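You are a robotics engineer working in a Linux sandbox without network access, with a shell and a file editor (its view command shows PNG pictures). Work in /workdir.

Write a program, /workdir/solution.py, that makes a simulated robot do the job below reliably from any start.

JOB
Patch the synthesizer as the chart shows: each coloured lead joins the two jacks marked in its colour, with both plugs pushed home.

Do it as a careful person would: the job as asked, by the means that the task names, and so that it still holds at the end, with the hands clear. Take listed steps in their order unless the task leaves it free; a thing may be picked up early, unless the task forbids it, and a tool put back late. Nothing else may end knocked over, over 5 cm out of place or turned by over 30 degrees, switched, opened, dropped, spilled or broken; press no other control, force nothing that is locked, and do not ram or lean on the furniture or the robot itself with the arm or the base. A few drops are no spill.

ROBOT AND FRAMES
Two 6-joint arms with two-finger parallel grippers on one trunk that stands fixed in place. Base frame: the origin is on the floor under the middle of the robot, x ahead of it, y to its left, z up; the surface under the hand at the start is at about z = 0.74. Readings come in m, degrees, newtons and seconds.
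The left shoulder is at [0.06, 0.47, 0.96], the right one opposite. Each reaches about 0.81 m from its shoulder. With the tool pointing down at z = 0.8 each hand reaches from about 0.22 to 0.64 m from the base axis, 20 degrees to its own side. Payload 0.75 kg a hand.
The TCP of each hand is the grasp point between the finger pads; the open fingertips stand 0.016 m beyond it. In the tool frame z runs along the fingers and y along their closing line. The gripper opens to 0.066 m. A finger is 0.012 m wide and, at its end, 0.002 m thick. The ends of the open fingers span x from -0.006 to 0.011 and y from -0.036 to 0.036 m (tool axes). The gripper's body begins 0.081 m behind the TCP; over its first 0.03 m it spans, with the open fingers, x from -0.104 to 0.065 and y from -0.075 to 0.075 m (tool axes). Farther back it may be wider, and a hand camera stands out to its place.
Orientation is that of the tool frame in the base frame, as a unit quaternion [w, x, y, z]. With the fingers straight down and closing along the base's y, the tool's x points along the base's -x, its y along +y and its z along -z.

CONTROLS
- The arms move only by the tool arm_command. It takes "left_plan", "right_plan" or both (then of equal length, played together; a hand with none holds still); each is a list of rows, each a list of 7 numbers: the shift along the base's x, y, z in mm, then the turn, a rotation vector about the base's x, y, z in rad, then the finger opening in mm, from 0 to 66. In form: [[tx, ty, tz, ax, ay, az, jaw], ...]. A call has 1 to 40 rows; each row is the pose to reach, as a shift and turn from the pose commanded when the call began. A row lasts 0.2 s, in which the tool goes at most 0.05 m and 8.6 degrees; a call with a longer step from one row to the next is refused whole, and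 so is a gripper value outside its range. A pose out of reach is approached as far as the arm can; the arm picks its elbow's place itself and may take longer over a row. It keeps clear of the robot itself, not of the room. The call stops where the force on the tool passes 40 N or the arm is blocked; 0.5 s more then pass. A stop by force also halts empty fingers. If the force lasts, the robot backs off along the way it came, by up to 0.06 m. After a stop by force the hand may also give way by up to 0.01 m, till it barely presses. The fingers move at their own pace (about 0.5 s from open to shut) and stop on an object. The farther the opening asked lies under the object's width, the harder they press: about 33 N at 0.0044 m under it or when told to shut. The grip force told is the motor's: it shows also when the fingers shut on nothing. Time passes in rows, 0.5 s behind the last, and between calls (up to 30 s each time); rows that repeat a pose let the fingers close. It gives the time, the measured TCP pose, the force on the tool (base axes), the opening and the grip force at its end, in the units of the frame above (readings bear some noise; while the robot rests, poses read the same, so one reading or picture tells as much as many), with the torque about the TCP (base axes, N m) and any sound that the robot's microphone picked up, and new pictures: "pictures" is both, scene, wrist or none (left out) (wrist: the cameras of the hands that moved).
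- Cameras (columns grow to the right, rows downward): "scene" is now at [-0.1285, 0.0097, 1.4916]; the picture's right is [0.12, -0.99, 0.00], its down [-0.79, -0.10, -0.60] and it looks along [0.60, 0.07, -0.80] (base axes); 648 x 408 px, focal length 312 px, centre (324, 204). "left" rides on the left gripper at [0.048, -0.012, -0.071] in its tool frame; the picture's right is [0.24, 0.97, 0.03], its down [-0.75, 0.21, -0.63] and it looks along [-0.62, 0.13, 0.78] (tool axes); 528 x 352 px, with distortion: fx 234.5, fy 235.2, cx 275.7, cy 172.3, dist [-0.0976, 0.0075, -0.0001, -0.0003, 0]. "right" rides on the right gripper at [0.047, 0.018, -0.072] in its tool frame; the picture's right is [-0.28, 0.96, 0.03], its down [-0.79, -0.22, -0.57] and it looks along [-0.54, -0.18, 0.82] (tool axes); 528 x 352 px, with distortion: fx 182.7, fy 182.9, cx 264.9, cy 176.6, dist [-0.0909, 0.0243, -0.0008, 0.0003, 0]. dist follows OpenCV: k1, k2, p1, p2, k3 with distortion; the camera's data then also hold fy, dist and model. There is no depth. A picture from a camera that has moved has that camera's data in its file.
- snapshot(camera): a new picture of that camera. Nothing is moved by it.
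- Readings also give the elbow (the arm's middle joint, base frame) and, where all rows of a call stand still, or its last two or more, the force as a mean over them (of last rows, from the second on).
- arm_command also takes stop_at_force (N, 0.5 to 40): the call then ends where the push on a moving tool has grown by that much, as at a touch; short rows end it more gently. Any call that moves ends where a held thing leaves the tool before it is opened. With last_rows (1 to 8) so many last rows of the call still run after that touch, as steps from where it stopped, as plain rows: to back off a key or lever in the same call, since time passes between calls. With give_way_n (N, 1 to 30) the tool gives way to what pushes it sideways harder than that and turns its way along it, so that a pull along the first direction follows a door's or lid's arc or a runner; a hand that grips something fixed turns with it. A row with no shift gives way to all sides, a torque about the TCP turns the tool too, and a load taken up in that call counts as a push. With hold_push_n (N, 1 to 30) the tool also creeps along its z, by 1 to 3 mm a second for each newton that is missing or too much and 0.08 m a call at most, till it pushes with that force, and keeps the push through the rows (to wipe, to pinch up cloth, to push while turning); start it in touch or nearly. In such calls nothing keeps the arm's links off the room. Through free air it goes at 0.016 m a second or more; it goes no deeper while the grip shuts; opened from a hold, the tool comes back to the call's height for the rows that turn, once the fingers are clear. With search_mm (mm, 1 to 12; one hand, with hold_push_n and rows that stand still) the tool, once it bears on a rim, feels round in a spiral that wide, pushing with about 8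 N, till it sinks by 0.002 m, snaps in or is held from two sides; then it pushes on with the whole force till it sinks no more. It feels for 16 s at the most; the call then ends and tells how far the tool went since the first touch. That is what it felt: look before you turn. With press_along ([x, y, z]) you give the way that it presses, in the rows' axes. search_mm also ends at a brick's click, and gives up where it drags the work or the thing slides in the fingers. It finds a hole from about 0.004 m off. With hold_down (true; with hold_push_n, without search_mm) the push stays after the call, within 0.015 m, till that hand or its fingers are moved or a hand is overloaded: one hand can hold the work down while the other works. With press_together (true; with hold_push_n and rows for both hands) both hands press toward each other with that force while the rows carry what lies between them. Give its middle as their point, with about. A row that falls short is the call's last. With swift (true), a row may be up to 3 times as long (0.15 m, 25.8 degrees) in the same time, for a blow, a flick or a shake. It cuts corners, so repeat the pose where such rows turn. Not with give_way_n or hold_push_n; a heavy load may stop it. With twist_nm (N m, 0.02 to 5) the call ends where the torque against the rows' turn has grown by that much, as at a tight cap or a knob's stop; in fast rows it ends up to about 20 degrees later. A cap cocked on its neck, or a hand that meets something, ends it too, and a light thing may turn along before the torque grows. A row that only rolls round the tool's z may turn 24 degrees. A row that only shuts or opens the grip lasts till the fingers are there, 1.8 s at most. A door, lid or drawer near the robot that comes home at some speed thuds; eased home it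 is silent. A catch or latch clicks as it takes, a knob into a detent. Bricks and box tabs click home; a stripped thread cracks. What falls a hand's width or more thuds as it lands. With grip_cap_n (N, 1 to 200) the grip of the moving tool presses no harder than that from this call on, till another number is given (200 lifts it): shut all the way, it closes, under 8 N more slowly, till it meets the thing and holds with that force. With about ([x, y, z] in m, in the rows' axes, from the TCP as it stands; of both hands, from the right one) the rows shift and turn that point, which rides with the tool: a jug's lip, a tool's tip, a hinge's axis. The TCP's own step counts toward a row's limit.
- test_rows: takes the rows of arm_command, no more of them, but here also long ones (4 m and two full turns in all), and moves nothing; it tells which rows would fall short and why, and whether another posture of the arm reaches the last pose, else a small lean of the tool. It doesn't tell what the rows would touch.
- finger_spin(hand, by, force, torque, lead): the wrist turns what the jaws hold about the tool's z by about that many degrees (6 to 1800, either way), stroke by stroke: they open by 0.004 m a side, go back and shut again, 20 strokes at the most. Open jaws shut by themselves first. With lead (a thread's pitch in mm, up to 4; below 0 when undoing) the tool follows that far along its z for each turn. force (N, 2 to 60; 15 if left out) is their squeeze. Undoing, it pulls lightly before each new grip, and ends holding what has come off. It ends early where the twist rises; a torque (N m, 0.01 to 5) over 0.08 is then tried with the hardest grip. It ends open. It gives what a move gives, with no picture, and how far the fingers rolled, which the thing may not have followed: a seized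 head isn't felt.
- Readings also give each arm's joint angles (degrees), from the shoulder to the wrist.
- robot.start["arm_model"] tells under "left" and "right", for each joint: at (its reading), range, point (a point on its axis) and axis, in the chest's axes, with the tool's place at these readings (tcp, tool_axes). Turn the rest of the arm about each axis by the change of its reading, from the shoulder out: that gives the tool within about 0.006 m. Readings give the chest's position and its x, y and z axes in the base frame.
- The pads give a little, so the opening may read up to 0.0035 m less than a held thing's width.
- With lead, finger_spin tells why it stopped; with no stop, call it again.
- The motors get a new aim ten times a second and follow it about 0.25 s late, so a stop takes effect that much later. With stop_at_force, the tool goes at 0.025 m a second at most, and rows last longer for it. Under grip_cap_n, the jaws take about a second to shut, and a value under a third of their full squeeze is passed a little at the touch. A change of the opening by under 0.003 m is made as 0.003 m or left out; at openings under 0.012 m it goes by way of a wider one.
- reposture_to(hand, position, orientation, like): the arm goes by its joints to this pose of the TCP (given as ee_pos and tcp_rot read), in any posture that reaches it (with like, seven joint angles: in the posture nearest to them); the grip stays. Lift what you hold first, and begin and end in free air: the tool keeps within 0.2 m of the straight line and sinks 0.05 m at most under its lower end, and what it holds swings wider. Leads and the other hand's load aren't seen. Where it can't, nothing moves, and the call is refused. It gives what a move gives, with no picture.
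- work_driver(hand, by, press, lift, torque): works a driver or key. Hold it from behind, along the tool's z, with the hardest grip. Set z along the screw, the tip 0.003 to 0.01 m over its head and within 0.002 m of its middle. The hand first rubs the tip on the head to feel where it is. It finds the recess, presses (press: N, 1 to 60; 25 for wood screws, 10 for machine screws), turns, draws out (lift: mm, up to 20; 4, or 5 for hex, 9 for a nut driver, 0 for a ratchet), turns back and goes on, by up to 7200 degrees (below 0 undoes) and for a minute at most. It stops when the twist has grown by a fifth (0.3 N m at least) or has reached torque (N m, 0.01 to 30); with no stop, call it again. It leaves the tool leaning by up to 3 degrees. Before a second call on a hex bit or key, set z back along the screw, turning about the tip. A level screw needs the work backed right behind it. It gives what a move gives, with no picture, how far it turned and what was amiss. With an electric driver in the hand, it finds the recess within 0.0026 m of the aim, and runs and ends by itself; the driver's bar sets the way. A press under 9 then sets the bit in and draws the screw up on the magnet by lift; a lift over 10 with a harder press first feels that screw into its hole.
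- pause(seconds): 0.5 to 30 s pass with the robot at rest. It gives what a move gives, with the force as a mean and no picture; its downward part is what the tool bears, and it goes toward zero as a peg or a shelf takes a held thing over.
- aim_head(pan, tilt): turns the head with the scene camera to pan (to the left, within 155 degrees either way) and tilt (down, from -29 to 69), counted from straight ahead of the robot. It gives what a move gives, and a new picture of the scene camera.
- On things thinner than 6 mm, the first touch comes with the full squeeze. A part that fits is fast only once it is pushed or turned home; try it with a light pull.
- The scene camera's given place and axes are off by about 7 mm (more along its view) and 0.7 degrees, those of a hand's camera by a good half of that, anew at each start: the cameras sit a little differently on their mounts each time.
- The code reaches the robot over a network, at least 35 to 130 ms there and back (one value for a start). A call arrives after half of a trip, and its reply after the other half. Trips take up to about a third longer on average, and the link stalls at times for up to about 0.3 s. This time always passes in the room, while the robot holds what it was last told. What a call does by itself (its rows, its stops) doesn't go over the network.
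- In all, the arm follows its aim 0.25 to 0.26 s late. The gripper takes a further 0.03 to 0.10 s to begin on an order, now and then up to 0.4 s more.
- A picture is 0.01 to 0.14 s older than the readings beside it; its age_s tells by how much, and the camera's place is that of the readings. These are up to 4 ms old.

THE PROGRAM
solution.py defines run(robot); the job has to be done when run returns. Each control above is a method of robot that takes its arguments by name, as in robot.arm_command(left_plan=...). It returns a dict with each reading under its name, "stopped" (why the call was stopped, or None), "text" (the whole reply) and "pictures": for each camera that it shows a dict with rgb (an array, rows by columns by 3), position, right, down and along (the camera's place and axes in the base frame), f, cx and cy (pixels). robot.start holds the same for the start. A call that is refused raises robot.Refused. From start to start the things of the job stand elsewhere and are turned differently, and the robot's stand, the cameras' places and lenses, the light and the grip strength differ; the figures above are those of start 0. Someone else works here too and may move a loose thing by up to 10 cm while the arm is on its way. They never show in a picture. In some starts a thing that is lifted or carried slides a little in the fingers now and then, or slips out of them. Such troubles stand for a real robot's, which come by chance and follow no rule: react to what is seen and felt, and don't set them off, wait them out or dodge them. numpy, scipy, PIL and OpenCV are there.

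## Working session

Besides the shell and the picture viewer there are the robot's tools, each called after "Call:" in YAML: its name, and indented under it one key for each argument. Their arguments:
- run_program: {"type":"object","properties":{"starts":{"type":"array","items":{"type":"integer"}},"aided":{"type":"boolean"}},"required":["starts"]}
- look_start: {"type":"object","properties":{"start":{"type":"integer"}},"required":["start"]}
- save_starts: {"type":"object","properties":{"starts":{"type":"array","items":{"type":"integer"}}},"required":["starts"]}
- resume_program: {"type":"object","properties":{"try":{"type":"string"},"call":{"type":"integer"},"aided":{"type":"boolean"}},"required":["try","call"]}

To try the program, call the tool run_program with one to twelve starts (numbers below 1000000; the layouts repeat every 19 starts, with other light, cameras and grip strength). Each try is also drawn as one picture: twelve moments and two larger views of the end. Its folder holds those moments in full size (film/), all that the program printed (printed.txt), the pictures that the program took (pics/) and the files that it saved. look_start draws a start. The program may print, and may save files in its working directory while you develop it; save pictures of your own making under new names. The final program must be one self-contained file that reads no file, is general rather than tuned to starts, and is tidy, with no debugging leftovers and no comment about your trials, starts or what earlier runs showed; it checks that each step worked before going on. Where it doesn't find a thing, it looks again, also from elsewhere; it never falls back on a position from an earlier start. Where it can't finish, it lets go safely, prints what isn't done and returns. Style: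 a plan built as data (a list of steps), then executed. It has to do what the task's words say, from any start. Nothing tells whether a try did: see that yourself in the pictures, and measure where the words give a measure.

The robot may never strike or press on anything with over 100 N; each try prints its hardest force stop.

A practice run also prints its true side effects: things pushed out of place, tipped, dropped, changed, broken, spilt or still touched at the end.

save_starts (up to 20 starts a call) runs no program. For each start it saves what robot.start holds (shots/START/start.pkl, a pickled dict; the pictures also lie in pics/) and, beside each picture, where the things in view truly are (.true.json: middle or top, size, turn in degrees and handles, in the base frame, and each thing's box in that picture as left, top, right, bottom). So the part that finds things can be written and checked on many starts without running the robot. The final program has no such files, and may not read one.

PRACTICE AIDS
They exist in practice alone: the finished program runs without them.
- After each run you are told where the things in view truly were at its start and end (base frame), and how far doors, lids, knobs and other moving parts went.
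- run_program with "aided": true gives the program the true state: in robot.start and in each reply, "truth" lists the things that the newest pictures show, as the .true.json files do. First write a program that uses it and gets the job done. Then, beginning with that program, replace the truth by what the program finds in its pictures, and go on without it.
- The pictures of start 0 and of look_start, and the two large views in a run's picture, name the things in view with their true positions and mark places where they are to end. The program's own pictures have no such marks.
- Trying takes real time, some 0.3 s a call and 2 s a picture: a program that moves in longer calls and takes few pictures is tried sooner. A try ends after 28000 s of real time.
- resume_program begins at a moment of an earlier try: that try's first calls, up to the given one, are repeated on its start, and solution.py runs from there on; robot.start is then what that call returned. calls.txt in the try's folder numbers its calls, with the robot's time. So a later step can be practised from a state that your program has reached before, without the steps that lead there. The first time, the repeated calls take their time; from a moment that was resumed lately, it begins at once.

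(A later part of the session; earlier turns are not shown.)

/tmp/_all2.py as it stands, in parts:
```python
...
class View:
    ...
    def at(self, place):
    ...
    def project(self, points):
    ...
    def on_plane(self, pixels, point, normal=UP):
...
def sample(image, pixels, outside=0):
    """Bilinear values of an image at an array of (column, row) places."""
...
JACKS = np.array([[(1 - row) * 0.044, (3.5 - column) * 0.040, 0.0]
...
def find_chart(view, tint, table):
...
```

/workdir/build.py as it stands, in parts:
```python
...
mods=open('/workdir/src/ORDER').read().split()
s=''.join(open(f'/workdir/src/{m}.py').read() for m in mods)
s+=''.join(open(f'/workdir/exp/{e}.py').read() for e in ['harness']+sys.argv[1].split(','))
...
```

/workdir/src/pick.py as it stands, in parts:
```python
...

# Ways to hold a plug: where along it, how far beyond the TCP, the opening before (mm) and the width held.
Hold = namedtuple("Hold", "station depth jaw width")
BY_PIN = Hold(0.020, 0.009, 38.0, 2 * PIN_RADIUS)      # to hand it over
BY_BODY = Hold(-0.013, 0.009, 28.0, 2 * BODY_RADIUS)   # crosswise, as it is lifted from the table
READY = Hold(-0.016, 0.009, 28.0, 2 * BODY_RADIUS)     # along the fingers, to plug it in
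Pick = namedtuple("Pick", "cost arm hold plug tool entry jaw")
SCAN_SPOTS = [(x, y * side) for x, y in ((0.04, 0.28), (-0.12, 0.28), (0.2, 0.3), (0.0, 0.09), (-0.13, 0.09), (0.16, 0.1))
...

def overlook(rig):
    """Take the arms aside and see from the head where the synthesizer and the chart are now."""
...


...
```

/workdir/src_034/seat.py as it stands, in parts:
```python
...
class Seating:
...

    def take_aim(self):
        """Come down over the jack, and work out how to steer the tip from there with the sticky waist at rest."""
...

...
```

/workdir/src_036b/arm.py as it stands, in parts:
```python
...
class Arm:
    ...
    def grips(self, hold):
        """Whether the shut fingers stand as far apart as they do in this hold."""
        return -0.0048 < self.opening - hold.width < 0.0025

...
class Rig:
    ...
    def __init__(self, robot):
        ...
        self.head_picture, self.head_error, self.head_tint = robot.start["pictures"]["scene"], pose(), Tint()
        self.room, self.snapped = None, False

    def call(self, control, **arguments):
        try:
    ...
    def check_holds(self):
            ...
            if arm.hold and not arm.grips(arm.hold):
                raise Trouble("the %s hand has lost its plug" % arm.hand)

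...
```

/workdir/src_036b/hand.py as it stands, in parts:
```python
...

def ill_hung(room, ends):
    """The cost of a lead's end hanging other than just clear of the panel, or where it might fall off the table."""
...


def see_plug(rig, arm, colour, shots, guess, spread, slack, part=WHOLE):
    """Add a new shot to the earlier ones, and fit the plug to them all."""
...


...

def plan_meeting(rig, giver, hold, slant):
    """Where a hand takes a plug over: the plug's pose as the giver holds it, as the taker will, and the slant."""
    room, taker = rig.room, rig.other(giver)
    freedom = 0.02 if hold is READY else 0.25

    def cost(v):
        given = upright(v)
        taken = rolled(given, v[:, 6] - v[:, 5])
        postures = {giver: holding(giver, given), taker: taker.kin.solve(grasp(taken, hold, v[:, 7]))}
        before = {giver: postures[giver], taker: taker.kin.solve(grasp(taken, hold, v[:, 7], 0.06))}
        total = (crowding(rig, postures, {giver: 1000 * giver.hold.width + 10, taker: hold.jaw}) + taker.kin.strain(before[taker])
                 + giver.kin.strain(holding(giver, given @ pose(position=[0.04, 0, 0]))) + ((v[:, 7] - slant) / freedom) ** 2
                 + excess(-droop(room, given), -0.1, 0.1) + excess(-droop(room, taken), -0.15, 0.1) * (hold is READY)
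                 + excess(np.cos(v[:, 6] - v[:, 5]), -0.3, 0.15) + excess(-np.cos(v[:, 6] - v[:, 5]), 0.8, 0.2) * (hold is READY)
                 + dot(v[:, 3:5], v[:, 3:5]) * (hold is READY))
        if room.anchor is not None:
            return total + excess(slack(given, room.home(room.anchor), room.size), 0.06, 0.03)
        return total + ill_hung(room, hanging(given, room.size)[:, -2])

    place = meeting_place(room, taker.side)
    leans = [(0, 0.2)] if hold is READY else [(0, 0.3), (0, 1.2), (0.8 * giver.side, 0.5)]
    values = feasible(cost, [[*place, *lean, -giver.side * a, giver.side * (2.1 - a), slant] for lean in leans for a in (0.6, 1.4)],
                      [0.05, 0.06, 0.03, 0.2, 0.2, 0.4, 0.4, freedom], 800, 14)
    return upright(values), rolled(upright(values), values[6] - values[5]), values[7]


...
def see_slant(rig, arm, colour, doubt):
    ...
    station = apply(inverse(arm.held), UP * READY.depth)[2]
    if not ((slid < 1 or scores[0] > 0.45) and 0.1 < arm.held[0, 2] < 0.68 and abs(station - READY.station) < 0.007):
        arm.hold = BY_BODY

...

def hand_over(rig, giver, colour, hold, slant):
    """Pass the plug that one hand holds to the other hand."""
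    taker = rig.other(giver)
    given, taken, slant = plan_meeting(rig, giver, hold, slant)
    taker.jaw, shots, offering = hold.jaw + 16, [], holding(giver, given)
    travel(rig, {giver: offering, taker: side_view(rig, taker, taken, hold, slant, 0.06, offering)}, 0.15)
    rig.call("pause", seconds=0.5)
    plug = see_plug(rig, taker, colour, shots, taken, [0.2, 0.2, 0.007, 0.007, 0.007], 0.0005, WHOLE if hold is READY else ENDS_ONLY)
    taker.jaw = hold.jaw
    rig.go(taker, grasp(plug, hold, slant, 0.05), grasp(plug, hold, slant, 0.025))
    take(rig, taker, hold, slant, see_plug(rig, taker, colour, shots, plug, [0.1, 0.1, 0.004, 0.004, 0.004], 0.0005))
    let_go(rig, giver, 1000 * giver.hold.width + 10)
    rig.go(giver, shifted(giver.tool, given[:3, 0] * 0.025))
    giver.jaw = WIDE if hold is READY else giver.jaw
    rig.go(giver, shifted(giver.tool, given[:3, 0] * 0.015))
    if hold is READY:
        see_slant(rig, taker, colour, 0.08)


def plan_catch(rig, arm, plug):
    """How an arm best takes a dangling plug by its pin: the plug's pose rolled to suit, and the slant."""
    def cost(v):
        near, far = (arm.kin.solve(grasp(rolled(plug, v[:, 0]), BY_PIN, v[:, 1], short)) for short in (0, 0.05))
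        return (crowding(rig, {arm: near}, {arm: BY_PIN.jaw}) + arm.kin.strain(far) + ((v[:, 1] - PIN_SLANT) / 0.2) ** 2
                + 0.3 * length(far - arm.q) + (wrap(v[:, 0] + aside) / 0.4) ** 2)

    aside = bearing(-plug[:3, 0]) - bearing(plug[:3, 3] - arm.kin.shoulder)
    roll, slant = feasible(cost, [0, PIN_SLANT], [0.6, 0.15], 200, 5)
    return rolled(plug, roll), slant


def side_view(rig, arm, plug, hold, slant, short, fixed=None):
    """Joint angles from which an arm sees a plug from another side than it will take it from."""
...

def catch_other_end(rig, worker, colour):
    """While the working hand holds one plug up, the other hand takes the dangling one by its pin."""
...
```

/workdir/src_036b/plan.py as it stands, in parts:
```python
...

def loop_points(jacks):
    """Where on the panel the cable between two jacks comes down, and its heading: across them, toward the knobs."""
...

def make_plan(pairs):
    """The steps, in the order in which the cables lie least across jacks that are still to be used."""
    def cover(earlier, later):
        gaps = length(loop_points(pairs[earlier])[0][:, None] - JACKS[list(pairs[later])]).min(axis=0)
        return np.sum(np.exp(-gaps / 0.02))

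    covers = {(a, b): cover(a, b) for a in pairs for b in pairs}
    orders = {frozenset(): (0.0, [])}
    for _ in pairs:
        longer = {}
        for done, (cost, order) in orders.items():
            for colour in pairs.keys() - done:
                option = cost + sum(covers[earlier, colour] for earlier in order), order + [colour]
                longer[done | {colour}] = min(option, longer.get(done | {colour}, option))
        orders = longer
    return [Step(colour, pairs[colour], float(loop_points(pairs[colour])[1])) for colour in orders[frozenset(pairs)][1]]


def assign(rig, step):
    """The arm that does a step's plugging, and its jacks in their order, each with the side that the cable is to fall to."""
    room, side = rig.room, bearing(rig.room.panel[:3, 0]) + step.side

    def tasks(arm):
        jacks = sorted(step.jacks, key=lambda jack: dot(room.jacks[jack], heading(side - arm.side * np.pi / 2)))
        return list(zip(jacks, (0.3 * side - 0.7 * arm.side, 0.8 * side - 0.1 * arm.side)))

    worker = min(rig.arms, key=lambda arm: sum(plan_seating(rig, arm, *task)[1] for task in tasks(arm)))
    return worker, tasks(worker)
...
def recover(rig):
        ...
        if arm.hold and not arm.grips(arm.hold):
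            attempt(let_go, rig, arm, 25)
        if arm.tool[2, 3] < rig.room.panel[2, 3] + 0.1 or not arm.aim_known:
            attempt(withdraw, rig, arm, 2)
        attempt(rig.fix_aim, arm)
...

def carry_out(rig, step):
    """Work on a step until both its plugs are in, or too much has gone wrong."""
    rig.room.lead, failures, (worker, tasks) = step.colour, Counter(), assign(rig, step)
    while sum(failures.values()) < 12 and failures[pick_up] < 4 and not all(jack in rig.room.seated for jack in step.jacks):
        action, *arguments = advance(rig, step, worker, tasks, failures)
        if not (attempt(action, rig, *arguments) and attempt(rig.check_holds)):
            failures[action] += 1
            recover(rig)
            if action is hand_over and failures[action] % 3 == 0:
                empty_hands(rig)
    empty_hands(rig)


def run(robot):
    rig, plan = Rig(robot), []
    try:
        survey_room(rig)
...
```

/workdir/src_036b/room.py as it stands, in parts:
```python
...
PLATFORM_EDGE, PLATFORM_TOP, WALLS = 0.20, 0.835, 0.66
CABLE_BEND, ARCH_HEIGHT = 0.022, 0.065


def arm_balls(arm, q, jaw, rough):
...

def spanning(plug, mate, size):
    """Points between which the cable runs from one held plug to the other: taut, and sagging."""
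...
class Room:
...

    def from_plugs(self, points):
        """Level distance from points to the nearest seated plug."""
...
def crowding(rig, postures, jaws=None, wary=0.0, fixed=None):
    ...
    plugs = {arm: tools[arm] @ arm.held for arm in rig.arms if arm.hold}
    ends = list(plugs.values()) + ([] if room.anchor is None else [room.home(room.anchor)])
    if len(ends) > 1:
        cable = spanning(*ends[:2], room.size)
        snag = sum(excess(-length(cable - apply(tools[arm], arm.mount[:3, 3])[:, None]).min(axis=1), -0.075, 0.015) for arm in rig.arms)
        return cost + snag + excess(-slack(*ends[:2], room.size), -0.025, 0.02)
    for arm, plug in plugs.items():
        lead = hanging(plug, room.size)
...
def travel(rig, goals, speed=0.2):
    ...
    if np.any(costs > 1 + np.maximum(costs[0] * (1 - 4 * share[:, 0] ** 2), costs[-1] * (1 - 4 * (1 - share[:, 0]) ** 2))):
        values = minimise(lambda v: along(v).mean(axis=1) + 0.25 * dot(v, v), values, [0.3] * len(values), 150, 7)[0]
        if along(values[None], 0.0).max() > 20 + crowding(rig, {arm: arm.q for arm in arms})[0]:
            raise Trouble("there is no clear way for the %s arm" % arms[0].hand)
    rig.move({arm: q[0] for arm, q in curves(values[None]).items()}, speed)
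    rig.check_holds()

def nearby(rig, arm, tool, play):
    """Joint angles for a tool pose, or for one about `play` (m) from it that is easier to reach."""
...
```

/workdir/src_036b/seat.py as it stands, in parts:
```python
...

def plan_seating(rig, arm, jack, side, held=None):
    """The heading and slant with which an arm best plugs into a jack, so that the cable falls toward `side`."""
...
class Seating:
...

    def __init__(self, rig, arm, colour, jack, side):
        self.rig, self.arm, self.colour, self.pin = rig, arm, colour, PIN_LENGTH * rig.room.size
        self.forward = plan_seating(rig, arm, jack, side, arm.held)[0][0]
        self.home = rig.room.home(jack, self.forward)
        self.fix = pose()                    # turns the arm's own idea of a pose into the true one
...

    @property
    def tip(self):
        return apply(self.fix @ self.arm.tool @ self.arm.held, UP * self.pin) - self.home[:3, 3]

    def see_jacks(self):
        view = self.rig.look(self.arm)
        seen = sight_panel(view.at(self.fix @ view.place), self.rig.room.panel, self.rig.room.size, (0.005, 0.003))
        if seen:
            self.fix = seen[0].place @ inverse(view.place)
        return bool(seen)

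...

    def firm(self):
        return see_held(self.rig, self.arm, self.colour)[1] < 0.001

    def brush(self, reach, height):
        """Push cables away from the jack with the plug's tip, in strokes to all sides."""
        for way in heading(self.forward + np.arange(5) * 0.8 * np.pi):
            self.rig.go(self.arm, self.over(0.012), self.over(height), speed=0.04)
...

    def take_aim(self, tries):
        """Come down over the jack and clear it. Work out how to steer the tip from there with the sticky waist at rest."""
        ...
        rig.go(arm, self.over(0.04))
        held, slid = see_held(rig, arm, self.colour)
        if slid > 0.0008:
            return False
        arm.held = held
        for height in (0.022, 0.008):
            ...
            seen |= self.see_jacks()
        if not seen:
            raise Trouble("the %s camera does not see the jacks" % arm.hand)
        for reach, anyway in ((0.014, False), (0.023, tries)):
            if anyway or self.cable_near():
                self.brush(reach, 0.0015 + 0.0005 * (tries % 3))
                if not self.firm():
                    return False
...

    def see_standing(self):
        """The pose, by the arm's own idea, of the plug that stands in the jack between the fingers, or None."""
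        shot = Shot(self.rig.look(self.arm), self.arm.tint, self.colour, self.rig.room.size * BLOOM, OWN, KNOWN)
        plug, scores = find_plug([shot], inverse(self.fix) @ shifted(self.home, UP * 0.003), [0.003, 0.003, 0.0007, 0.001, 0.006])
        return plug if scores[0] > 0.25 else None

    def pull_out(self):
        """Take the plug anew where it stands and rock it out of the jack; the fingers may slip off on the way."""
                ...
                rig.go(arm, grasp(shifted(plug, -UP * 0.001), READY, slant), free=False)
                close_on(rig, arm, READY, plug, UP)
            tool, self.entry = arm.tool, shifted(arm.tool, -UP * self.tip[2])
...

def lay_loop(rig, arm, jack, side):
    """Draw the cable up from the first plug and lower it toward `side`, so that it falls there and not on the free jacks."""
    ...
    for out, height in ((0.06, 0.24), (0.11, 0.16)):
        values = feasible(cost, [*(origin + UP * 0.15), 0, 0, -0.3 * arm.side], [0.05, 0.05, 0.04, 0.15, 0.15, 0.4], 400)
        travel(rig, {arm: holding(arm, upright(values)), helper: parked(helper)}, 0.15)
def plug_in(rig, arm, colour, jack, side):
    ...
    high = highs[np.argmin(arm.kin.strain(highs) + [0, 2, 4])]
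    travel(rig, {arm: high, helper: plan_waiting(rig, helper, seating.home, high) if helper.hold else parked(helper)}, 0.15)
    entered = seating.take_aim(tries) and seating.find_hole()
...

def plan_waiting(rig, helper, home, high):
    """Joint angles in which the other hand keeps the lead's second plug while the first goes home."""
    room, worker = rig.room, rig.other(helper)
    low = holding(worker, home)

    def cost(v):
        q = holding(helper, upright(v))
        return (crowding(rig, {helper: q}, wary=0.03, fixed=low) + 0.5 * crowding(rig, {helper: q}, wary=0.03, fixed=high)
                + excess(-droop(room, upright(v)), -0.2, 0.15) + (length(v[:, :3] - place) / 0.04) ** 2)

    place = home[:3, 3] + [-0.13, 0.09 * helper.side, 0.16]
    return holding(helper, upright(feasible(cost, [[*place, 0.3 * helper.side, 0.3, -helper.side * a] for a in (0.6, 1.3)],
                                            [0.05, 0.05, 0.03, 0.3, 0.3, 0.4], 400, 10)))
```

View /workdir/v/a.png

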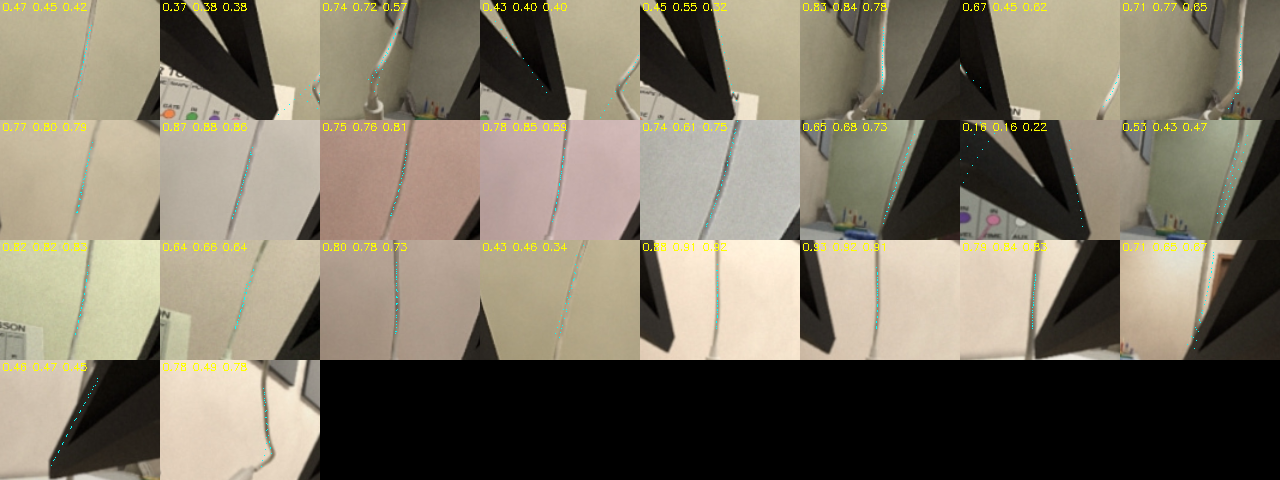

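```bash
cd /workdir && cat > e2.py <<'E'
from ed import *
# ---- arm
sub('arm','return -0.0048 < self.opening - hold.width < 0.0025','return max(hold.width - 0.0048, 0.0009) < self.opening < hold.width + 0.0025')
sub('arm','        self.room, self.snapped = None, False\n','        self.room, self.snapped = None, False\n        self.retries = 0    # how often the action at hand has failed\n')
sub('arm','has lost its plug','has lost its hold')
# ---- room
func('room','slack','''
def slack(first, last, cable=CABLE_LENGTH):
    """How much of a length of cable is to spare between two poses that it leaves against their z."""
    chord = last[..., :3, 3] - first[..., :3, 3]
    bends = sum(1 - np.sqrt(0.501 - 0.5 * dot(unit(chord), axis)) for axis in (first[..., :3, 2], -last[..., :3, 2]))
    return cable - length(chord) - 2 * CABLE_BEND * bends
''')
func('room','spanning','''
def spanning(*tails):
    """Points between which the cable runs from one plug's tail to the other's: taut, and sagging."""
    share = np.linspace(0.1, 0.9, 7)[:, None]
    first, last = (apply(tail, -UP * CABLE_BEND)[..., None, :] for tail in tails)
    taut = first + share * (last - first)
    return np.hstack([taut, taut - UP * share * (1 - share) * np.sqrt(np.maximum(slack(*tails), 0))[:, None, None]])
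''')
sub('room','CABLE_BEND, ARCH_HEIGHT = 0.022, 0.065\n','CABLE_BEND, ARCH_HEIGHT = 0.022, 0.065\nLEGS = (0.131, 0.161)    # free cable between a hand that holds its middle and the first plug, and the second\n')
sub('room','''    @property
    def anchor(self):
        """The jack that holds one end of the lead at hand, while its other end is still out."""
        jacks = [jack for jack, colour in self.seated.items() if colour == self.lead]
        return jacks[0] if len(jacks) == 1 else None
''','''    @property
    def ends(self):
        """The jacks that hold the lead at hand."""
        return [jack for jack, colour in self.seated.items() if colour == self.lead]

    @property
    def anchor(self):
        """The jack that holds one end of the lead at hand, while its other end is still out."""
        return self.ends[0] if len(self.ends) == 1 else None
''')
sub('room','''    def from_plugs(self''','''    def tail(self, plug):
        return plug @ pose(position=-UP * TAIL_LENGTH * self.size)

    def from_plugs(self''')
sub('room','''    ends = list(plugs.values()) + ([] if room.anchor is None else [room.home(room.anchor)])
    if len(ends) > 1:
        cable = spanning(*ends[:2], room.size)
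        snag = sum(excess(-length(cable - apply(tools[arm], arm.mount[:3, 3])[:, None]).min(axis=1), -0.075, 0.015) for arm in rig.arms)
        return cost + snag + excess(-slack(*ends[:2], room.size), -0.025, 0.02)
''','''    middles = [plugs.pop(arm) for arm in rig.arms if arm.hold is BY_CABLE]
    tails = [room.tail(plug) for plug in [*map(room.home, room.ends), *plugs.values()]][:2]
    for middle in middles:
        legs = zip(tails, (middle @ pose(about(X, np.pi)), middle), LEGS)
        return cost + sum(excess(-slack(*leg), -0.02, 0.008) for leg in legs)
    if len(tails) > 1:
        cable = spanning(*tails)
        snag = sum(excess(-length(cable - apply(tools[arm], arm.mount[:3, 3])[:, None]).min(axis=1), -0.075, 0.015) for arm in rig.arms)
        return cost + 6 * np.log1p(snag / 6) + excess(-slack(*tails), -0.025, 0.015)
''')
sub('room','''        values = minimise(lambda v: along(v).mean(axis=1) + 0.25 * dot(v, v), values, [0.3] * len(values), 150, 7)[0]
        if along(values[None], 0.0).max() > 20 + crowding(rig, {arm: arm.q for arm in arms})[0]:
            raise Trouble("there is no clear way for the %s arm" % arms[0].hand)
''','''        for spread in (0.3, 0.6, 1.0):
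            values = minimise(lambda v: along(v).mean(axis=1) + 0.075 / spread * dot(v, v), values, [spread] * len(values), 150, 7)[0]
            if along(values[None], 0.0).max() < 20 + max(crowding(rig, {arm: arm.q for arm in arms}), crowding(rig, goals)):
                break
        else:
            raise Trouble("there is no clear way for the %s arm" % arms[0].hand)
''')
# ---- pick
sub('pick','''# Ways to hold a plug: where along it, how far beyond the TCP, the opening before (mm) and the width held.
Hold = namedtuple("Hold", "station depth jaw width")
BY_PIN = Hold(0.020, 0.009, 38.0, 2 * PIN_RADIUS)      # to hand it over
BY_BODY = Hold(-0.013, 0.009, 28.0, 2 * BODY_RADIUS)   # crosswise, as it is lifted from the table
READY = Hold(-0.016, 0.009, 28.0, 2 * BODY_RADIUS)     # along the fingers, to plug it in
''','''# Ways to hold a plug: where along it, how far beyond the TCP, the opening before (mm), the width held, how
# freely the fingers' slant may be chosen, and the part that still shows.
Hold = namedtuple("Hold", "station depth jaw width freedom part")
BY_PIN = Hold(0.020, 0.009, 38.0, 2 * PIN_RADIUS, 0.22, BODY_ONLY)       # to hand it over
BY_BODY = Hold(-0.013, 0.009, 28.0, 2 * BODY_RADIUS, 0.45, ENDS_ONLY)    # crosswise, as it is lifted from the table
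READY = Hold(-0.016, 0.009, 28.0, 2 * BODY_RADIUS, 0.025, FRONT_ONLY)    # along the fingers, to plug it in
BY_CABLE = Hold(0.0, 0.005, 36.0, 2 * CABLE_RADIUS, 0.3, WHOLE)          # the cable's middle, to keep it off the jack
''')
func('pick','close_on','''
def close_on(rig, arm, hold, plug, away, play=1.0):
    """Shut the fingers on a plug. If they miss it, or their opening is off by more than `play` (m), draw back along `away`."""
    rig.grip(arm, 0)
    if not arm.grips(hold) or abs(arm.opening + PAD_GIVE - hold.width * rig.room.size) > play:
        rig.grip(arm, 1000 * hold.width + 10)
        rig.go(arm, shifted(arm.tool, away * 0.05))
        raise Trouble("the %s hand got no good hold" % arm.hand)
    arm.hold, arm.held = hold, centred(inverse(arm.tool) @ plug, hold)
''')
sub('pick','Pick = namedtuple','PAD_GIVE = 0.00118\nPick = namedtuple')
func('pick','overlook','''
def track_panel(rig):
    """See from the head where the synthesizer stands now."""
    room, view = rig.room, rig.look_round()
    panel, _, score = find_panel(view, room.panel[2, 3], [room.size])
    if score > 0.35 and length(apply(panel, JACKS) - apply(room.panel, JACKS)).max() > 0.01:
        room.panel = panel
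    seen = sight_panel(view, room.panel, room.size, (0.01, 0.01))
    if seen and len(seen[1]) >= 6:
        was, now = room.jacks[seen[1]], view.on_plane(seen[2], room.panel[:3, 3])
        arms, others = was - was.mean(axis=0), now - now.mean(axis=0)
        spin = about(Z, np.cross(arms, others)[:, 2].sum() / dot(arms, others).sum())
        room.panel = pose(spin, now.mean(axis=0) - spin @ was.mean(axis=0)) @ room.panel


def overlook(rig):
    """Take the arms aside and see from the head where the synthesizer and the chart are now."""
    travel(rig, {arm: parked(arm) for arm in rig.arms})
    track_panel(rig)
    chart, size, score = find_chart(rig.scene, rig.head_tint, rig.room.table)
    if score > 0.45:
        rig.room.chart, rig.room.chart_size = chart, size
''')
func('pick','feasible','')
sub('room','def nearby(rig','''def feasible(rig, cost, centres, spread, count=600, rounds=8):
    """The values that cost least; after a failure, others that cost little more."""
    whim, phases = 0.4 * min(rig.retries, 3), DICE.uniform(0, 2 * np.pi, len(spread))
    values, least = minimise(lambda v: cost(v) + whim * np.cos(v / spread + phases).sum(axis=1), centres, spread, count, rounds)
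    if least > 60:
        raise Trouble("no posture of the arms was found")
    return values


def nearby(rig''')
for m in ('pick','hand','seat'):
    s=open(f'src/{m}.py').read().replace('feasible(cost','feasible(rig, cost');open(f'src/{m}.py','w').write(s)
# ---- hand
func('hand','ill_hung','''
def ill_hung(room, catcher, plugs):
    """The cost of a lead's end hanging other than just clear of the panel, where it might fall off the table or is hard to catch."""
    ends = hanging(plugs, room.size)[:, -2]
    local, catch = apply(inverse(room.panel), ends), catcher.kin.solve(grasp(dangling(catcher, ends), BY_PIN, PIN_SLANT, -0.025))
    return (excess(-local[:, 0], 0.04, 0.04) + excess(-ends[:, 0], -0.38, 0.04) + ((local[:, 2] - 0.12) / 0.02) ** 2
            + 2 * np.log1p(catcher.kin.strain(catch)))


def spare_cable(room, plug):
    return slack(room.tail(plug), room.tail(room.home(room.anchor)))
''')
func('hand','see_plug','''
def see_plug(rig, arm, colour, shots, guesses, spread, slack, part=WHOLE):
    """Add a new shot to the earlier ones, and fit the plug to them all, from one guess after another until it is plain."""
    shots.insert(0, rig.shot(arm, colour, part))
    most, best = 0.38, None
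    for guess in np.reshape(guesses, (-1, 4, 4)):
        plug, scores = find_plug(shots, guess, spread, slack)
        score = scores[0] + 0.25 * max(scores[1:], default=0)
        if score > most:
            most, best = score + 0.04, plug
        if score > 0.65:
            break
    if best is None:
        raise Trouble("the %s hand does not see the %s plug" % (arm.hand, colour))
    return best
''')
func('hand','plan_catch','')
func('hand','side_view','')
func('hand','take','''
def plan_take(rig, arm, plug, hold, slant):
    """How an arm best takes a plug that is in the air: the plug's pose rolled to suit, and the slant."""
    def cost(v):
        near, far = (arm.kin.solve(grasp(rolled(plug, v[:, 0]), hold, v[:, 1], short)) for short in (0, 0.05))
        return (crowding(rig, {arm: near}, {arm: hold.jaw}) + arm.kin.strain(far) + ((v[:, 1] - slant) / hold.freedom) ** 2
                + 0.3 * length(far - arm.q) + (v[:, 0] / 0.3) ** 2)

    roll, slant = feasible(rig, cost, [0, slant], [0.6, 0.7 * hold.freedom], 200, 5)
    return rolled(plug, roll), slant


def side_view(rig, arm, plug, hold, slant, short, fixed=None, aside=0.6):
    """Joint angles from which an arm sees a plug from another side than it will take it from."""
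    shares = np.array([-1, -0.75, -0.5, 0.5, 0.75, 1])
    postures = arm.kin.solve(grasp(rolled(plug, shares * aside), hold, slant, short))
    liking = 2.4 * np.abs(shares) + rig.retries * DICE.random(6)
    return postures[np.argmin(crowding(rig, {arm: postures}, wary=0.01, fixed=fixed) - liking)]


def take(rig, arm, hold, slant, plug):
    rig.go(arm, grasp(plug, hold, slant, 0.015), grasp(plug, hold, slant), speed=0.04)
    close_on(rig, arm, hold, plug, plug[:3, 0], 0.00058 + 0.00015 * rig.retries if hold is READY else 1.0)
''')
func('hand','plan_meeting','''
def plan_meeting(rig, giver, hold, slant):
    """Where a hand takes a plug over: the plug's pose as the giver holds it, as the taker will, and the slant."""
    room, taker = rig.room, rig.other(giver)

    def cost(v):
        given = upright(v)
        taken = rolled(given, v[:, 6] - v[:, 5])
        postures = {giver: holding(giver, given), taker: taker.kin.solve(grasp(taken, hold, v[:, 7]))}
        total = (crowding(rig, postures, {giver: 1000 * giver.hold.width + 10, taker: hold.jaw})
                 + taker.kin.strain(taker.kin.solve(grasp(taken, hold, v[:, 7], 0.06))) + ((v[:, 7] - slant) / hold.freedom) ** 2
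                 + giver.kin.strain(holding(giver, given @ pose(position=[0.04, 0, 0])))
                 + excess(-droop(room, given), -0.1, 0.1) + excess(np.cos(v[:, 6] - v[:, 5]), -0.3, 0.15))
        if hold is READY:
            total += (excess(-droop(room, taken), -0.15, 0.1) + excess(-np.cos(v[:, 6] - v[:, 5]), 0.8, 0.2)
                      + length(v[:, 3:5] if room.anchor is None else (v[:, 3:5] - [0.16 * taker.side, 0.37]) / 0.15) ** 2)
        return total + (ill_hung(room, giver if hold is READY else taker, given) if room.anchor is None
                        else excess(spare_cable(room, given), 0.06, 0.03))

    place = meeting_place(room, taker.side)
    leans = [(0, 0.2)] if hold is READY else [(0, 0.3), (0, 1.2), (0.8 * giver.side, 0.5)]
    values = feasible(rig, cost, [[*place, *lean, -giver.side * a, giver.side * (2.1 - a), slant] for lean in leans for a in (0.6, 1.4)],
                      [0.05, 0.06, 0.03, 0.2, 0.2, 0.4, 0.4, hold.freedom], 800, 14)
    return upright(values), rolled(upright(values), values[6] - values[5]), values[7]
''')
func('hand','see_held','''
def see_own(rig, arm, colour, guess, spread):
    """The pose in the tool's frame of a plug between the fingers, or None. A white one takes on any colour there."""
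    view = rig.look(arm).at(arm.mount)
    if colour == "white":
        core = sample(view.rgb, view.project(apply(guess, np.outer(np.linspace(-0.034, -0.002, 10), UP)))).astype(np.float32)
        view.rgb = view.rgb * (110 / arm.tint.gain / (1 + core[np.argsort(core.sum(axis=1))[5:]].mean(axis=0)))
    plug, scores = find_plug([Shot(view, arm.tint, colour, rig.room.size * BLOOM, OWN, KNOWN)], guess, spread)
    return plug if scores[0] > 0.25 else None


def see_held(rig, arm, colour, doubt=0.002):
    """Where a hand sees its own plug, which is unsure by `doubt` along the plug, and how far it has slid (None: not seen)."""
    held = see_own(rig, arm, colour, centred(arm.held, arm.hold), [0.002, 0.015, 0.002, 0.001, doubt])
    if held is None:
        return arm.held, None
    sight, change = unit(held[:3, 3] - arm.mount[:3, 3]), apply(held, PIVOT) - apply(arm.held, PIVOT)
    weights = held[:3, :3] * [1, 1, 0.002 / doubt]
    back = dot(sight @ weights, change @ weights) / (1.5 + length(sight @ weights) ** 2)
    return shifted(held, -sight * back), abs(np.cross(sight, change)[1])
''')
sub('hand','(slid < 1 or scores[0] > 0.45)','(slid is not None or scores[0] > 0.45)')
func('hand','hand_over','''
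def hand_over(rig, giver, colour, hold, slant):
    """Pass the plug that one hand holds to the other hand. That hand looks until two of its views agree."""
    taker, pivot = rig.other(giver), UP * giver.hold.station
    given, taken, slant = plan_meeting(rig, giver, hold, slant)
    taker.jaw, shots, offering = hold.jaw + 16, [], holding(giver, given)
    travel(rig, {giver: offering, taker: side_view(rig, taker, taken, hold, slant, 0.07, offering)}, 0.15)
    rig.call("pause", seconds=0.5)
    guesses = given @ pose(about(Y, np.array([0, 0.4, -0.4, 0.8, -0.8, 1.2, -1.2, 1.6, -1.6])), pivot) @ pose(position=-pivot)
    plug = see_plug(rig, taker, colour, shots, guesses, [0.2, 0.07, 0.007, 0.007, 0.007], 0.0005, giver.hold.part)
    if dot(plug[:3, 2], given[:3, 2]) < np.cos(0.35):
        giver.held = centred(inverse(giver.tool) @ plug, giver.hold)
        raise Trouble("the %s plug has turned in the %s hand" % (colour, giver.hand))
    plug, slant = plan_take(rig, taker, pose(frame(plug[:3, 2], taken[:3, 0]), plug[:3, 3]), hold, slant)
    taker.jaw = hold.jaw
    for look in range(3):
        if look == 1:
            rig.move({taker: [side_view(rig, taker, plug, hold, slant, 0.03, aside=0.35)]}, 0.06)
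        else:
            rig.go(taker, *grasp(plug, hold, slant, np.array([0.05, 0.025])[bool(look):]))
        before, plug = plug, see_plug(rig, taker, colour, shots, plug, [0.1, 0.1, 0.004, 0.004, 0.004], 0.0005, giver.hold.part)
        del shots[1:]
        if length(plug[:3, 2] - before[:3, 2]) < 0.1 and length(plug[:3, 3] - before[:3, 3]) < 0.007:
            break
    take(rig, taker, hold, slant, plug)
    let_go(rig, giver, 1000 * giver.hold.width + 10)
    rig.go(giver, shifted(giver.tool, given[:3, 0] * 0.025))
    giver.jaw = WIDE if hold is READY else giver.jaw
    rig.go(giver, shifted(giver.tool, given[:3, 0] * 0.015))
    if hold is READY:
        see_slant(rig, taker, colour, 0.08)
''')
func('hand','catch_other_end','''
def hang_anew(rig, worker):
    """Let the lead dangle in another place."""
    helper = rig.other(worker)

    def cost(v):
        return (crowding(rig, {worker: holding(worker, upright(v))}, wary=0.02, fixed=parked(helper))
                + ill_hung(rig.room, helper, upright(v)) + excess(-droop(rig.room, upright(v)), -0.15, 0.1) + 4 * dot(v[:, 3:5], v[:, 3:5]))

    values = feasible(rig, cost, [*meeting_place(rig.room, 0), 0, 0.2, -0.8 * worker.side], [0.03, 0.04, 0.03, 0.2, 0.2, 0.4])
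    travel(rig, {worker: holding(worker, upright(values)), helper: parked(helper)}, 0.15)


def catch_other_end(rig, worker, colour):
    """While the working hand holds one plug up, the other hand takes the dangling one by its pin."""
    helper, shots = rig.other(worker), []
    if rig.retries:
        hang_anew(rig, worker)
    plug, slant = plan_take(rig, helper, dangling(helper, hanging(worker.tool @ worker.held, rig.room.size)[-2]), BY_PIN, PIN_SLANT)
    helper.jaw = WIDE
    travel(rig, {helper: side_view(rig, helper, shifted(plug, UP * 0.07), BY_PIN, 0.9, 0.08)})
    crooks = pose(turn(0.6 * np.vstack([np.zeros(3), heading(np.arange(6))])), -UP * 0.05) @ pose(position=UP * 0.05)
    plug = see_plug(rig, helper, colour, shots, plug @ crooks, [0.15, 0.15, 0.025, 0.025, 0.015], 0.004)
    for short in (0.05, 0.025):
        plug, slant = plan_take(rig, helper, plug, BY_PIN, PIN_SLANT)
        travel(rig, {helper: helper.kin.solve(grasp(plug, BY_PIN, slant, short))}, 0.1)
        plug = see_plug(rig, helper, colour, shots, plug, [0.15, 0.15, 0.008, 0.008, 0.006], 0.004)
    for _ in range(6):
        plug, swing = watch_swing(rig, helper, colour, plug)
        if swing < 0.004:
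            break
    helper.jaw = BY_PIN.jaw
    take(rig, helper, BY_PIN, slant, shifted(plug, plug[:3, 0] * 0.0015))


def take_cable(rig, worker, colour):
    """While the working hand draws the cable out from the first plug, the other hand takes its middle."""
    room, helper = rig.room, rig.other(worker)
    foot = room.tail(room.home(room.anchor))[:3, 3]

    def middles(v):
        chord = room.tail(upright(v))[..., :3, 3] - foot
        return pose(frame(-chord, -heading(v[..., 6])), foot + 0.46 * chord + 0.04 * np.cross(unit(chord), np.cross(unit(chord), UP)))

    def cost(v):
        near, far = (helper.kin.solve(grasp(middles(v), BY_CABLE, v[:, 7], short)) for short in (-0.02, 0.07))
        return (crowding(rig, {worker: holding(worker, upright(v)), helper: near}, {helper: BY_CABLE.jaw}, 0.03) + helper.kin.strain(far)
                + excess(spare_cable(room, upright(v)), 0.02, 0.01) + excess(-droop(room, upright(v)), -0.3, 0.15)
                + dot(v[:, 3:5], v[:, 3:5]) + ((v[:, 7] - PIN_SLANT) / BY_CABLE.freedom) ** 2 + ((v[:, 2] - foot[2] - 0.17) / 0.03) ** 2)

    values = feasible(rig, cost, [*(foot + [-0.15, 0, 0.17]), 0, 0.4, -0.8 * worker.side, 1.1 * worker.side, PIN_SLANT],
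                      [0.05, 0.06, 0.03, 0.2, 0.2, 0.4, 0.4, 0.2], 600, 12)
    helper.jaw, middle, offering = WIDE, middles(values), holding(worker, upright(values))
    travel(rig, {worker: offering, helper: side_view(rig, helper, middle, BY_CABLE, values[7], 0.08, offering)}, 0.15)
    shot = rig.shot(helper, colour)
    points, plain = trace_cable(shot, apply(middle, np.outer(np.linspace(-0.025, 0.025, 11), UP)),
                                unit(np.cross(middle[:3, 2], middle[:3, 3] - shot.view.eye)))
    travel(rig, {helper: helper.kin.solve(grasp(middle, BY_CABLE, values[7], 0.07))}, 0.1)
    points, again = trace_cable(rig.shot(helper, colour), points, unit(points - shot.view.eye))
    if min(plain, again) < 0.33:
        raise Trouble("the %s hand does not see the %s cable" % (helper.hand, colour))
    middle, slant = plan_take(rig, helper, pose(frame(points[-1] - points[0], middle[:3, 0]), points[5]), BY_CABLE, PIN_SLANT)
    helper.jaw = BY_CABLE.jaw
    rig.go(helper, grasp(middle, BY_CABLE, slant, 0.035), grasp(middle, BY_CABLE, slant))
    close_on(rig, helper, BY_CABLE, middle, middle[:3, 0])
''')
# ---- seat
func('seat','plan_seating','''
def plan_seating(rig, arm, jack, held=None):
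    """The heading and slant with which an arm best plugs into a jack, facing the other arm, and their cost."""
    room, wish = rig.room, -0.9 * arm.side + 0.5 * np.sin(2.1 * rig.room.tries[jack])

    def cost(v):
        home = room.home(jack, v[:, 0])
        tool = grasp(home, READY, v[:, 1]) if held is None else home @ inverse(held)
        return (arm_crowding(room, arm, arm.kin.solve(tool), 22) + arm.kin.strain(arm.kin.solve(shifted(tool, UP * 0.1)))
                + ((v[:, 0] - wish) / 0.8) ** 2 + ((v[:, 1] - 0.4) / 0.15) ** 2)

    return minimise(cost, [bearing(room.jacks[jack] - arm.kin.shoulder), 0.4], [0.7, 0.12], 200, 5)
''')
sub('seat','def __init__(self, rig, arm, colour, jack, side):','def __init__(self, rig, arm, colour, jack):')
sub('seat','plan_seating(rig, arm, jack, side, arm.held)[0][0]\n','plan_seating(rig, arm, jack, arm.held)[0][0]\n        self.tries = rig.room.tries[jack]\n')
func('seat','firm','''
    def firm(self):
        """Where the plug is seen in the fingers; None if it has slid."""
        held, slid = see_held(self.rig, self.arm, self.colour)
        return held if (0.002 if slid is None else slid) < 0.0009 * (1 + self.tries) else None
''')
sub('seat','''        held, slid = see_held(rig, arm, self.colour)
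        if slid > 0.0008:
            return False
''','''        held = self.firm()
        if held is None:
            return False
''')
s=open('src/seat.py').read().replace('if not self.firm():','if self.firm() is None:').replace('def take_aim(self, tries)','def take_aim(self)').replace('(0.023, tries)','(0.023, self.tries)').replace('0.0005 * (tries % 3)','0.0005 * (self.tries % 3)');open('src/seat.py','w').write(s)
sub('seat','''        if not seen:
''','''        if not seen:
            track_panel(rig)
''')
func('seat','see_standing','''
    def see_standing(self):
        """The pose, by the arm's own idea, of the plug that stands in the jack between the fingers, or None."""
        guess = inverse(self.fix @ self.arm.tool) @ shifted(self.home, UP * 0.003)
        plug = see_own(self.rig, self.arm, self.colour, guess, [0.003, 0.003, 0.0007, 0.001, 0.006])
        return None if plug is None else self.arm.tool @ plug
''')
func('seat','lay_loop','''
def drop_cable(rig, helper):
    if helper.hold is BY_CABLE:
        let_go(rig, helper, BY_CABLE.jaw)
        withdraw(rig, helper, 2)


def lay_cable(rig, helper, side):
    """Take the cable's middle toward `side` and let it fall there, clear of the free jacks."""
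    worker, spread = rig.other(helper), np.repeat([0.5, 0.03], 3)
    tool = pose(helper.tool[:3, :3], rig.room.jacks[rig.room.ends].mean(axis=0) + 0.11 * heading(side) + UP * 0.075)

    def cost(v):
        q = helper.kin.solve(nudged(tool, v))
        return crowding(rig, {helper: q}, {helper: BY_CABLE.jaw}, 0.01, parked(worker)) + length(v / spread) ** 2 + length(q - helper.q) ** 2

    here = np.r_[0, 0, 0, helper.tool[:3, 3] - tool[:3, 3]]
    travel(rig, {helper: helper.kin.solve(nudged(tool, feasible(rig, cost, [here, 0 * here], spread, 300))), worker: parked(worker)})
    drop_cable(rig, helper)
''')
func('seat','plug_in','''
def plug_in(rig, arm, colour, jack):
    """Put the held plug into a jack and push it until it snaps home."""
    room, helper, seating = rig.room, rig.other(arm), Seating(rig, arm, colour, jack)
    highs = arm.kin.solve(np.array([seating.over(0.09), seating.over(0.07)]))
    high = highs[np.argmin(arm.kin.strain(highs) + [0, 2])]
    travel(rig, {arm: high, helper: plan_waiting(rig, helper, seating.home, high) if helper.hold else parked(helper)}, 0.15)
    entered = seating.take_aim() and seating.find_hole()
    snapped = entered and seating.push_home(4 + seating.tries ** 2)
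    if not entered or (not snapped and seating.tries < 6 and seating.pull_out()):
        room.tries[jack] += 1
        rig.go(arm, seating.over(0.06))
        drop_cable(rig, helper)
        show_plug(rig, arm, colour)
        if seating.tries % 3 == 1:
            arm.hold = BY_BODY    # which has it gripped afresh
        raise Trouble("the %s plug does not %s" % (colour, "go home" if entered else "find its jack"))
    let_go(rig, arm, 23)
    room.seated[jack] = colour
    if not snapped:
        room.loose.add(jack)
    rig.go(arm, shifted(arm.tool, UP * 0.02))
    withdraw(rig, arm, 2 if helper.hold else 4)
''')
func('seat','plan_waiting','''
def plan_waiting(rig, helper, home, high):
    """Joint angles in which the other hand keeps the lead's second plug, or its middle, while a plug goes home."""
    room, low = rig.room, holding(rig.other(helper), home)
    if helper.hold is BY_CABLE:
        place = (home[:3, 3] + room.jacks[room.anchor]) / 2 + [-0.03, 0.09 * helper.side, 0.11]
        lean, play, wary = [0.6 * helper.side, 0.2], 0.6, 0.015
    else:
        place = home[:3, 3] + [-0.13, 0.09 * helper.side, 0.16]
        lean, play, wary = [-0.1 * helper.side, 0.5], 0.25, 0.03

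    def cost(v):
        q = holding(helper, upright(v))
        return (crowding(rig, {helper: q}, wary=wary, fixed=low) + 0.5 * crowding(rig, {helper: q}, wary=wary, fixed=high)
                + excess(-droop(room, upright(v)), -0.2, 0.15) + (length(v[:, :3] - place) / 0.04) ** 2 + (length(v[:, 3:5] - lean) / play) ** 2)

    return holding(helper, upright(feasible(rig, cost, [[*place, *lean, -helper.side * a] for a in (0.6, 1.3)],
                                            [0.05, 0.05, 0.03, 0.3, 0.3, 0.4], 400, 10)))
''')
# ---- plan
func('plan','loop_points','''
def loop_points(jacks, sides):
    """Where on the panel the cable between two jacks comes down, if it is laid toward each of these headings."""
    first, second = JACKS[list(jacks)]
    angles = np.linspace(0.45, np.pi - 0.45, 30)[:, None]
    return (first + second) / 2 + np.cos(angles) * (second - first) / 2 + heading(sides)[:, None] * np.sin(angles) * 0.1
''')
func('plan','make_plan','''
def make_plan(pairs):
    """The steps, in the order and with the sides at which the cables lie least across jacks that are still to be used."""
    def cover(earlier, later):
        gaps = length(loop_points(pairs[earlier], sides)[:, :, None] - JACKS[list(pairs[later])]).min(axis=1)
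        return np.exp(-gaps / 0.02).sum(axis=1)

    sides = np.pi + np.linspace(-0.9, 0.9, 7)    # toward the front, away from the knobs
    covers = {(a, b): cover(a, b) for a in pairs for b in pairs}
    plans = {frozenset(): (0.0, [])}
    for _ in pairs:
        longer = {}
        for done, (cost, plan) in plans.items():
            for colour in pairs.keys() - done:
                costs = sum(covers[colour, later] for later in pairs.keys() - done - {colour}) + 0.05 * (sides - np.pi) ** 2
                option = cost + costs.min(), plan + [Step(colour, pairs[colour], float(sides[costs.argmin()]))]
                longer[done | {colour}] = min(option, longer.get(done | {colour}, option))
        plans = longer
    return plans[frozenset(pairs)][1]
''')
func('plan','assign','''
def assign(rig, step):
    """The arm that does a step's plugging, and its jacks, the farther one first."""
    def cost(arm):
        return sum(plan_seating(rig, arm, jack)[1] for jack in step.jacks) + arm.side * np.sin(step.side)

    worker = min(rig.arms, key=cost)
    return worker, sorted(step.jacks, key=lambda jack: -dot(rig.room.jacks[jack], heading(-1.1 * worker.side)))
''')
func('plan','advance','''
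def advance(rig, step, worker, jacks, failures):
    """The next action that a step needs, going by what the hands hold, and its arguments; None once it is done."""
    helper, jacks = rig.other(worker), [jack for jack in jacks if jack not in rig.room.seated]
    if worker.hold is READY:
        aid = catch_other_end if len(jacks) == 2 else take_cable
        return (plug_in, worker, step.colour, jacks[0]) if helper.hold or failures[aid] > 3 else (aid, worker, step.colour)
    if helper.hold is BY_CABLE:
        return lay_cable, helper, bearing(rig.room.panel[:3, 0]) + step.side
    if not jacks:
        return None,
    if worker.hold and helper.hold:
        return let_go, worker, WIDE
    if helper.hold:
        return hand_over, helper, step.colour, READY, plan_seating(rig, worker, jacks[0])[0][1]
    if worker.hold:
        return hand_over, worker, step.colour, BY_PIN, PIN_SLANT
    return pick_up, step.colour, worker
''')
func('plan','carry_out','''
def carry_out(rig, step):
    """Work on a step until both its plugs are in, or too much has gone wrong."""
    rig.room.lead, failures, (worker, jacks) = step.colour, Counter(), assign(rig, step)
    while sum(failures.values()) < 16 and failures[pick_up] < 4:
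        action, *arguments = advance(rig, step, worker, jacks, failures)
        if action is None:
            return
        rig.retries = failures[action]
        if not (attempt(action, rig, *arguments) and attempt(rig.check_holds)):
            failures[action] += 1
            recover(rig)
            if action is hand_over and failures[action] % 5 == 0:
                empty_hands(rig)
    empty_hands(rig)
''')
sub('plan','''            attempt(let_go, rig, arm, 25)
''','''            attempt(let_go, rig, arm, 25)
        attempt(drop_cable, rig, arm)
''')
E
python e2.py && python - <<'E'
from dev import *; loadall()
for s in make_plan(PAIRS): print(s)
E
ls /workdir/*.py | tr '\n' ' '; grep -h "grip . 0 [01]\." runs/036_start*/out.txt | head -8
```

```text
Step(colour='white', jacks=(7, 22), side=3.741592653589793)
Step(colour='pink', jacks=(6, 21), side=4.0415926535897935)
Step(colour='purple', jacks=(5, 20), side=4.0415926535897935)
Step(colour='blue', jacks=(12, 19), side=3.441592653589793)
Step(colour='teal', jacks=(11, 13), side=3.741592653589793)
Step(colour='green', jacks=(4, 18), side=3.441592653589793)
Step(colour='orange', jacks=(3, 8), side=3.741592653589793)
Step(colour='yellow', jacks=(1, 10), side=3.141592653589793)
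Step(colour='red', jacks=(0, 2), side=3.141592653589793)
/workdir/build.py /workdir/cg.py /workdir/chr.py /workdir/cn.py /workdir/crop.py /workdir/dev.py /workdir/e1.py /workdir/e2.py /workdir/ed.py /workdir/ho.py /workdir/ins.py /workdir/km.py /workdir/lk.py /workdir/mont.py /workdir/oc.py /workdir/op.py /workdir/op2.py /workdir/p1.py /workdir/pr.py /workdir/r1.py /workdir/r2.py /workdir/r3.py /workdir/r4.py /workdir/r5.py /workdir/r6.py /workdir/r7.py /workdir/r9.py /workdir/rf.py /workdir/rod.py /workdir/sc.py /workdir/sm.py /workdir/sn.py /workdir/solution.py /workdir/t.py /workdir/t1.py /workdir/t2.py /workdir/t3.py /workdir/tc.py /workdir/tw.py /workdir/vw.py /workdir/w1.py /workdir/w2.py /workdir/w3.py /workdir/w4.py /workdir/wb.py /workdir/wh.py /workdir/wk.py /workdir/wt.py /workdir/wv.py /workdir/zj.py [505 t=728]   grip l 0 0.0 F -2 5 2
[1354 t=2042]   grip l 0 0.0 F -4 6 3
[702 t=971]   grip r 0 0.0 F -3 -3 6
[741 t=1174]   grip l 0 0.0 F -2 5 -1
[313 t=430]   grip l 0 0.0 F -1 1 2
[1772 t=2724]   grip l 0 0.0 F -7 9 2
[771 t=1186]   grip r 0 0.0 F -4 -11 0
[780 t=1200]   grip r 0 0.0 F -4 -11 -2
```

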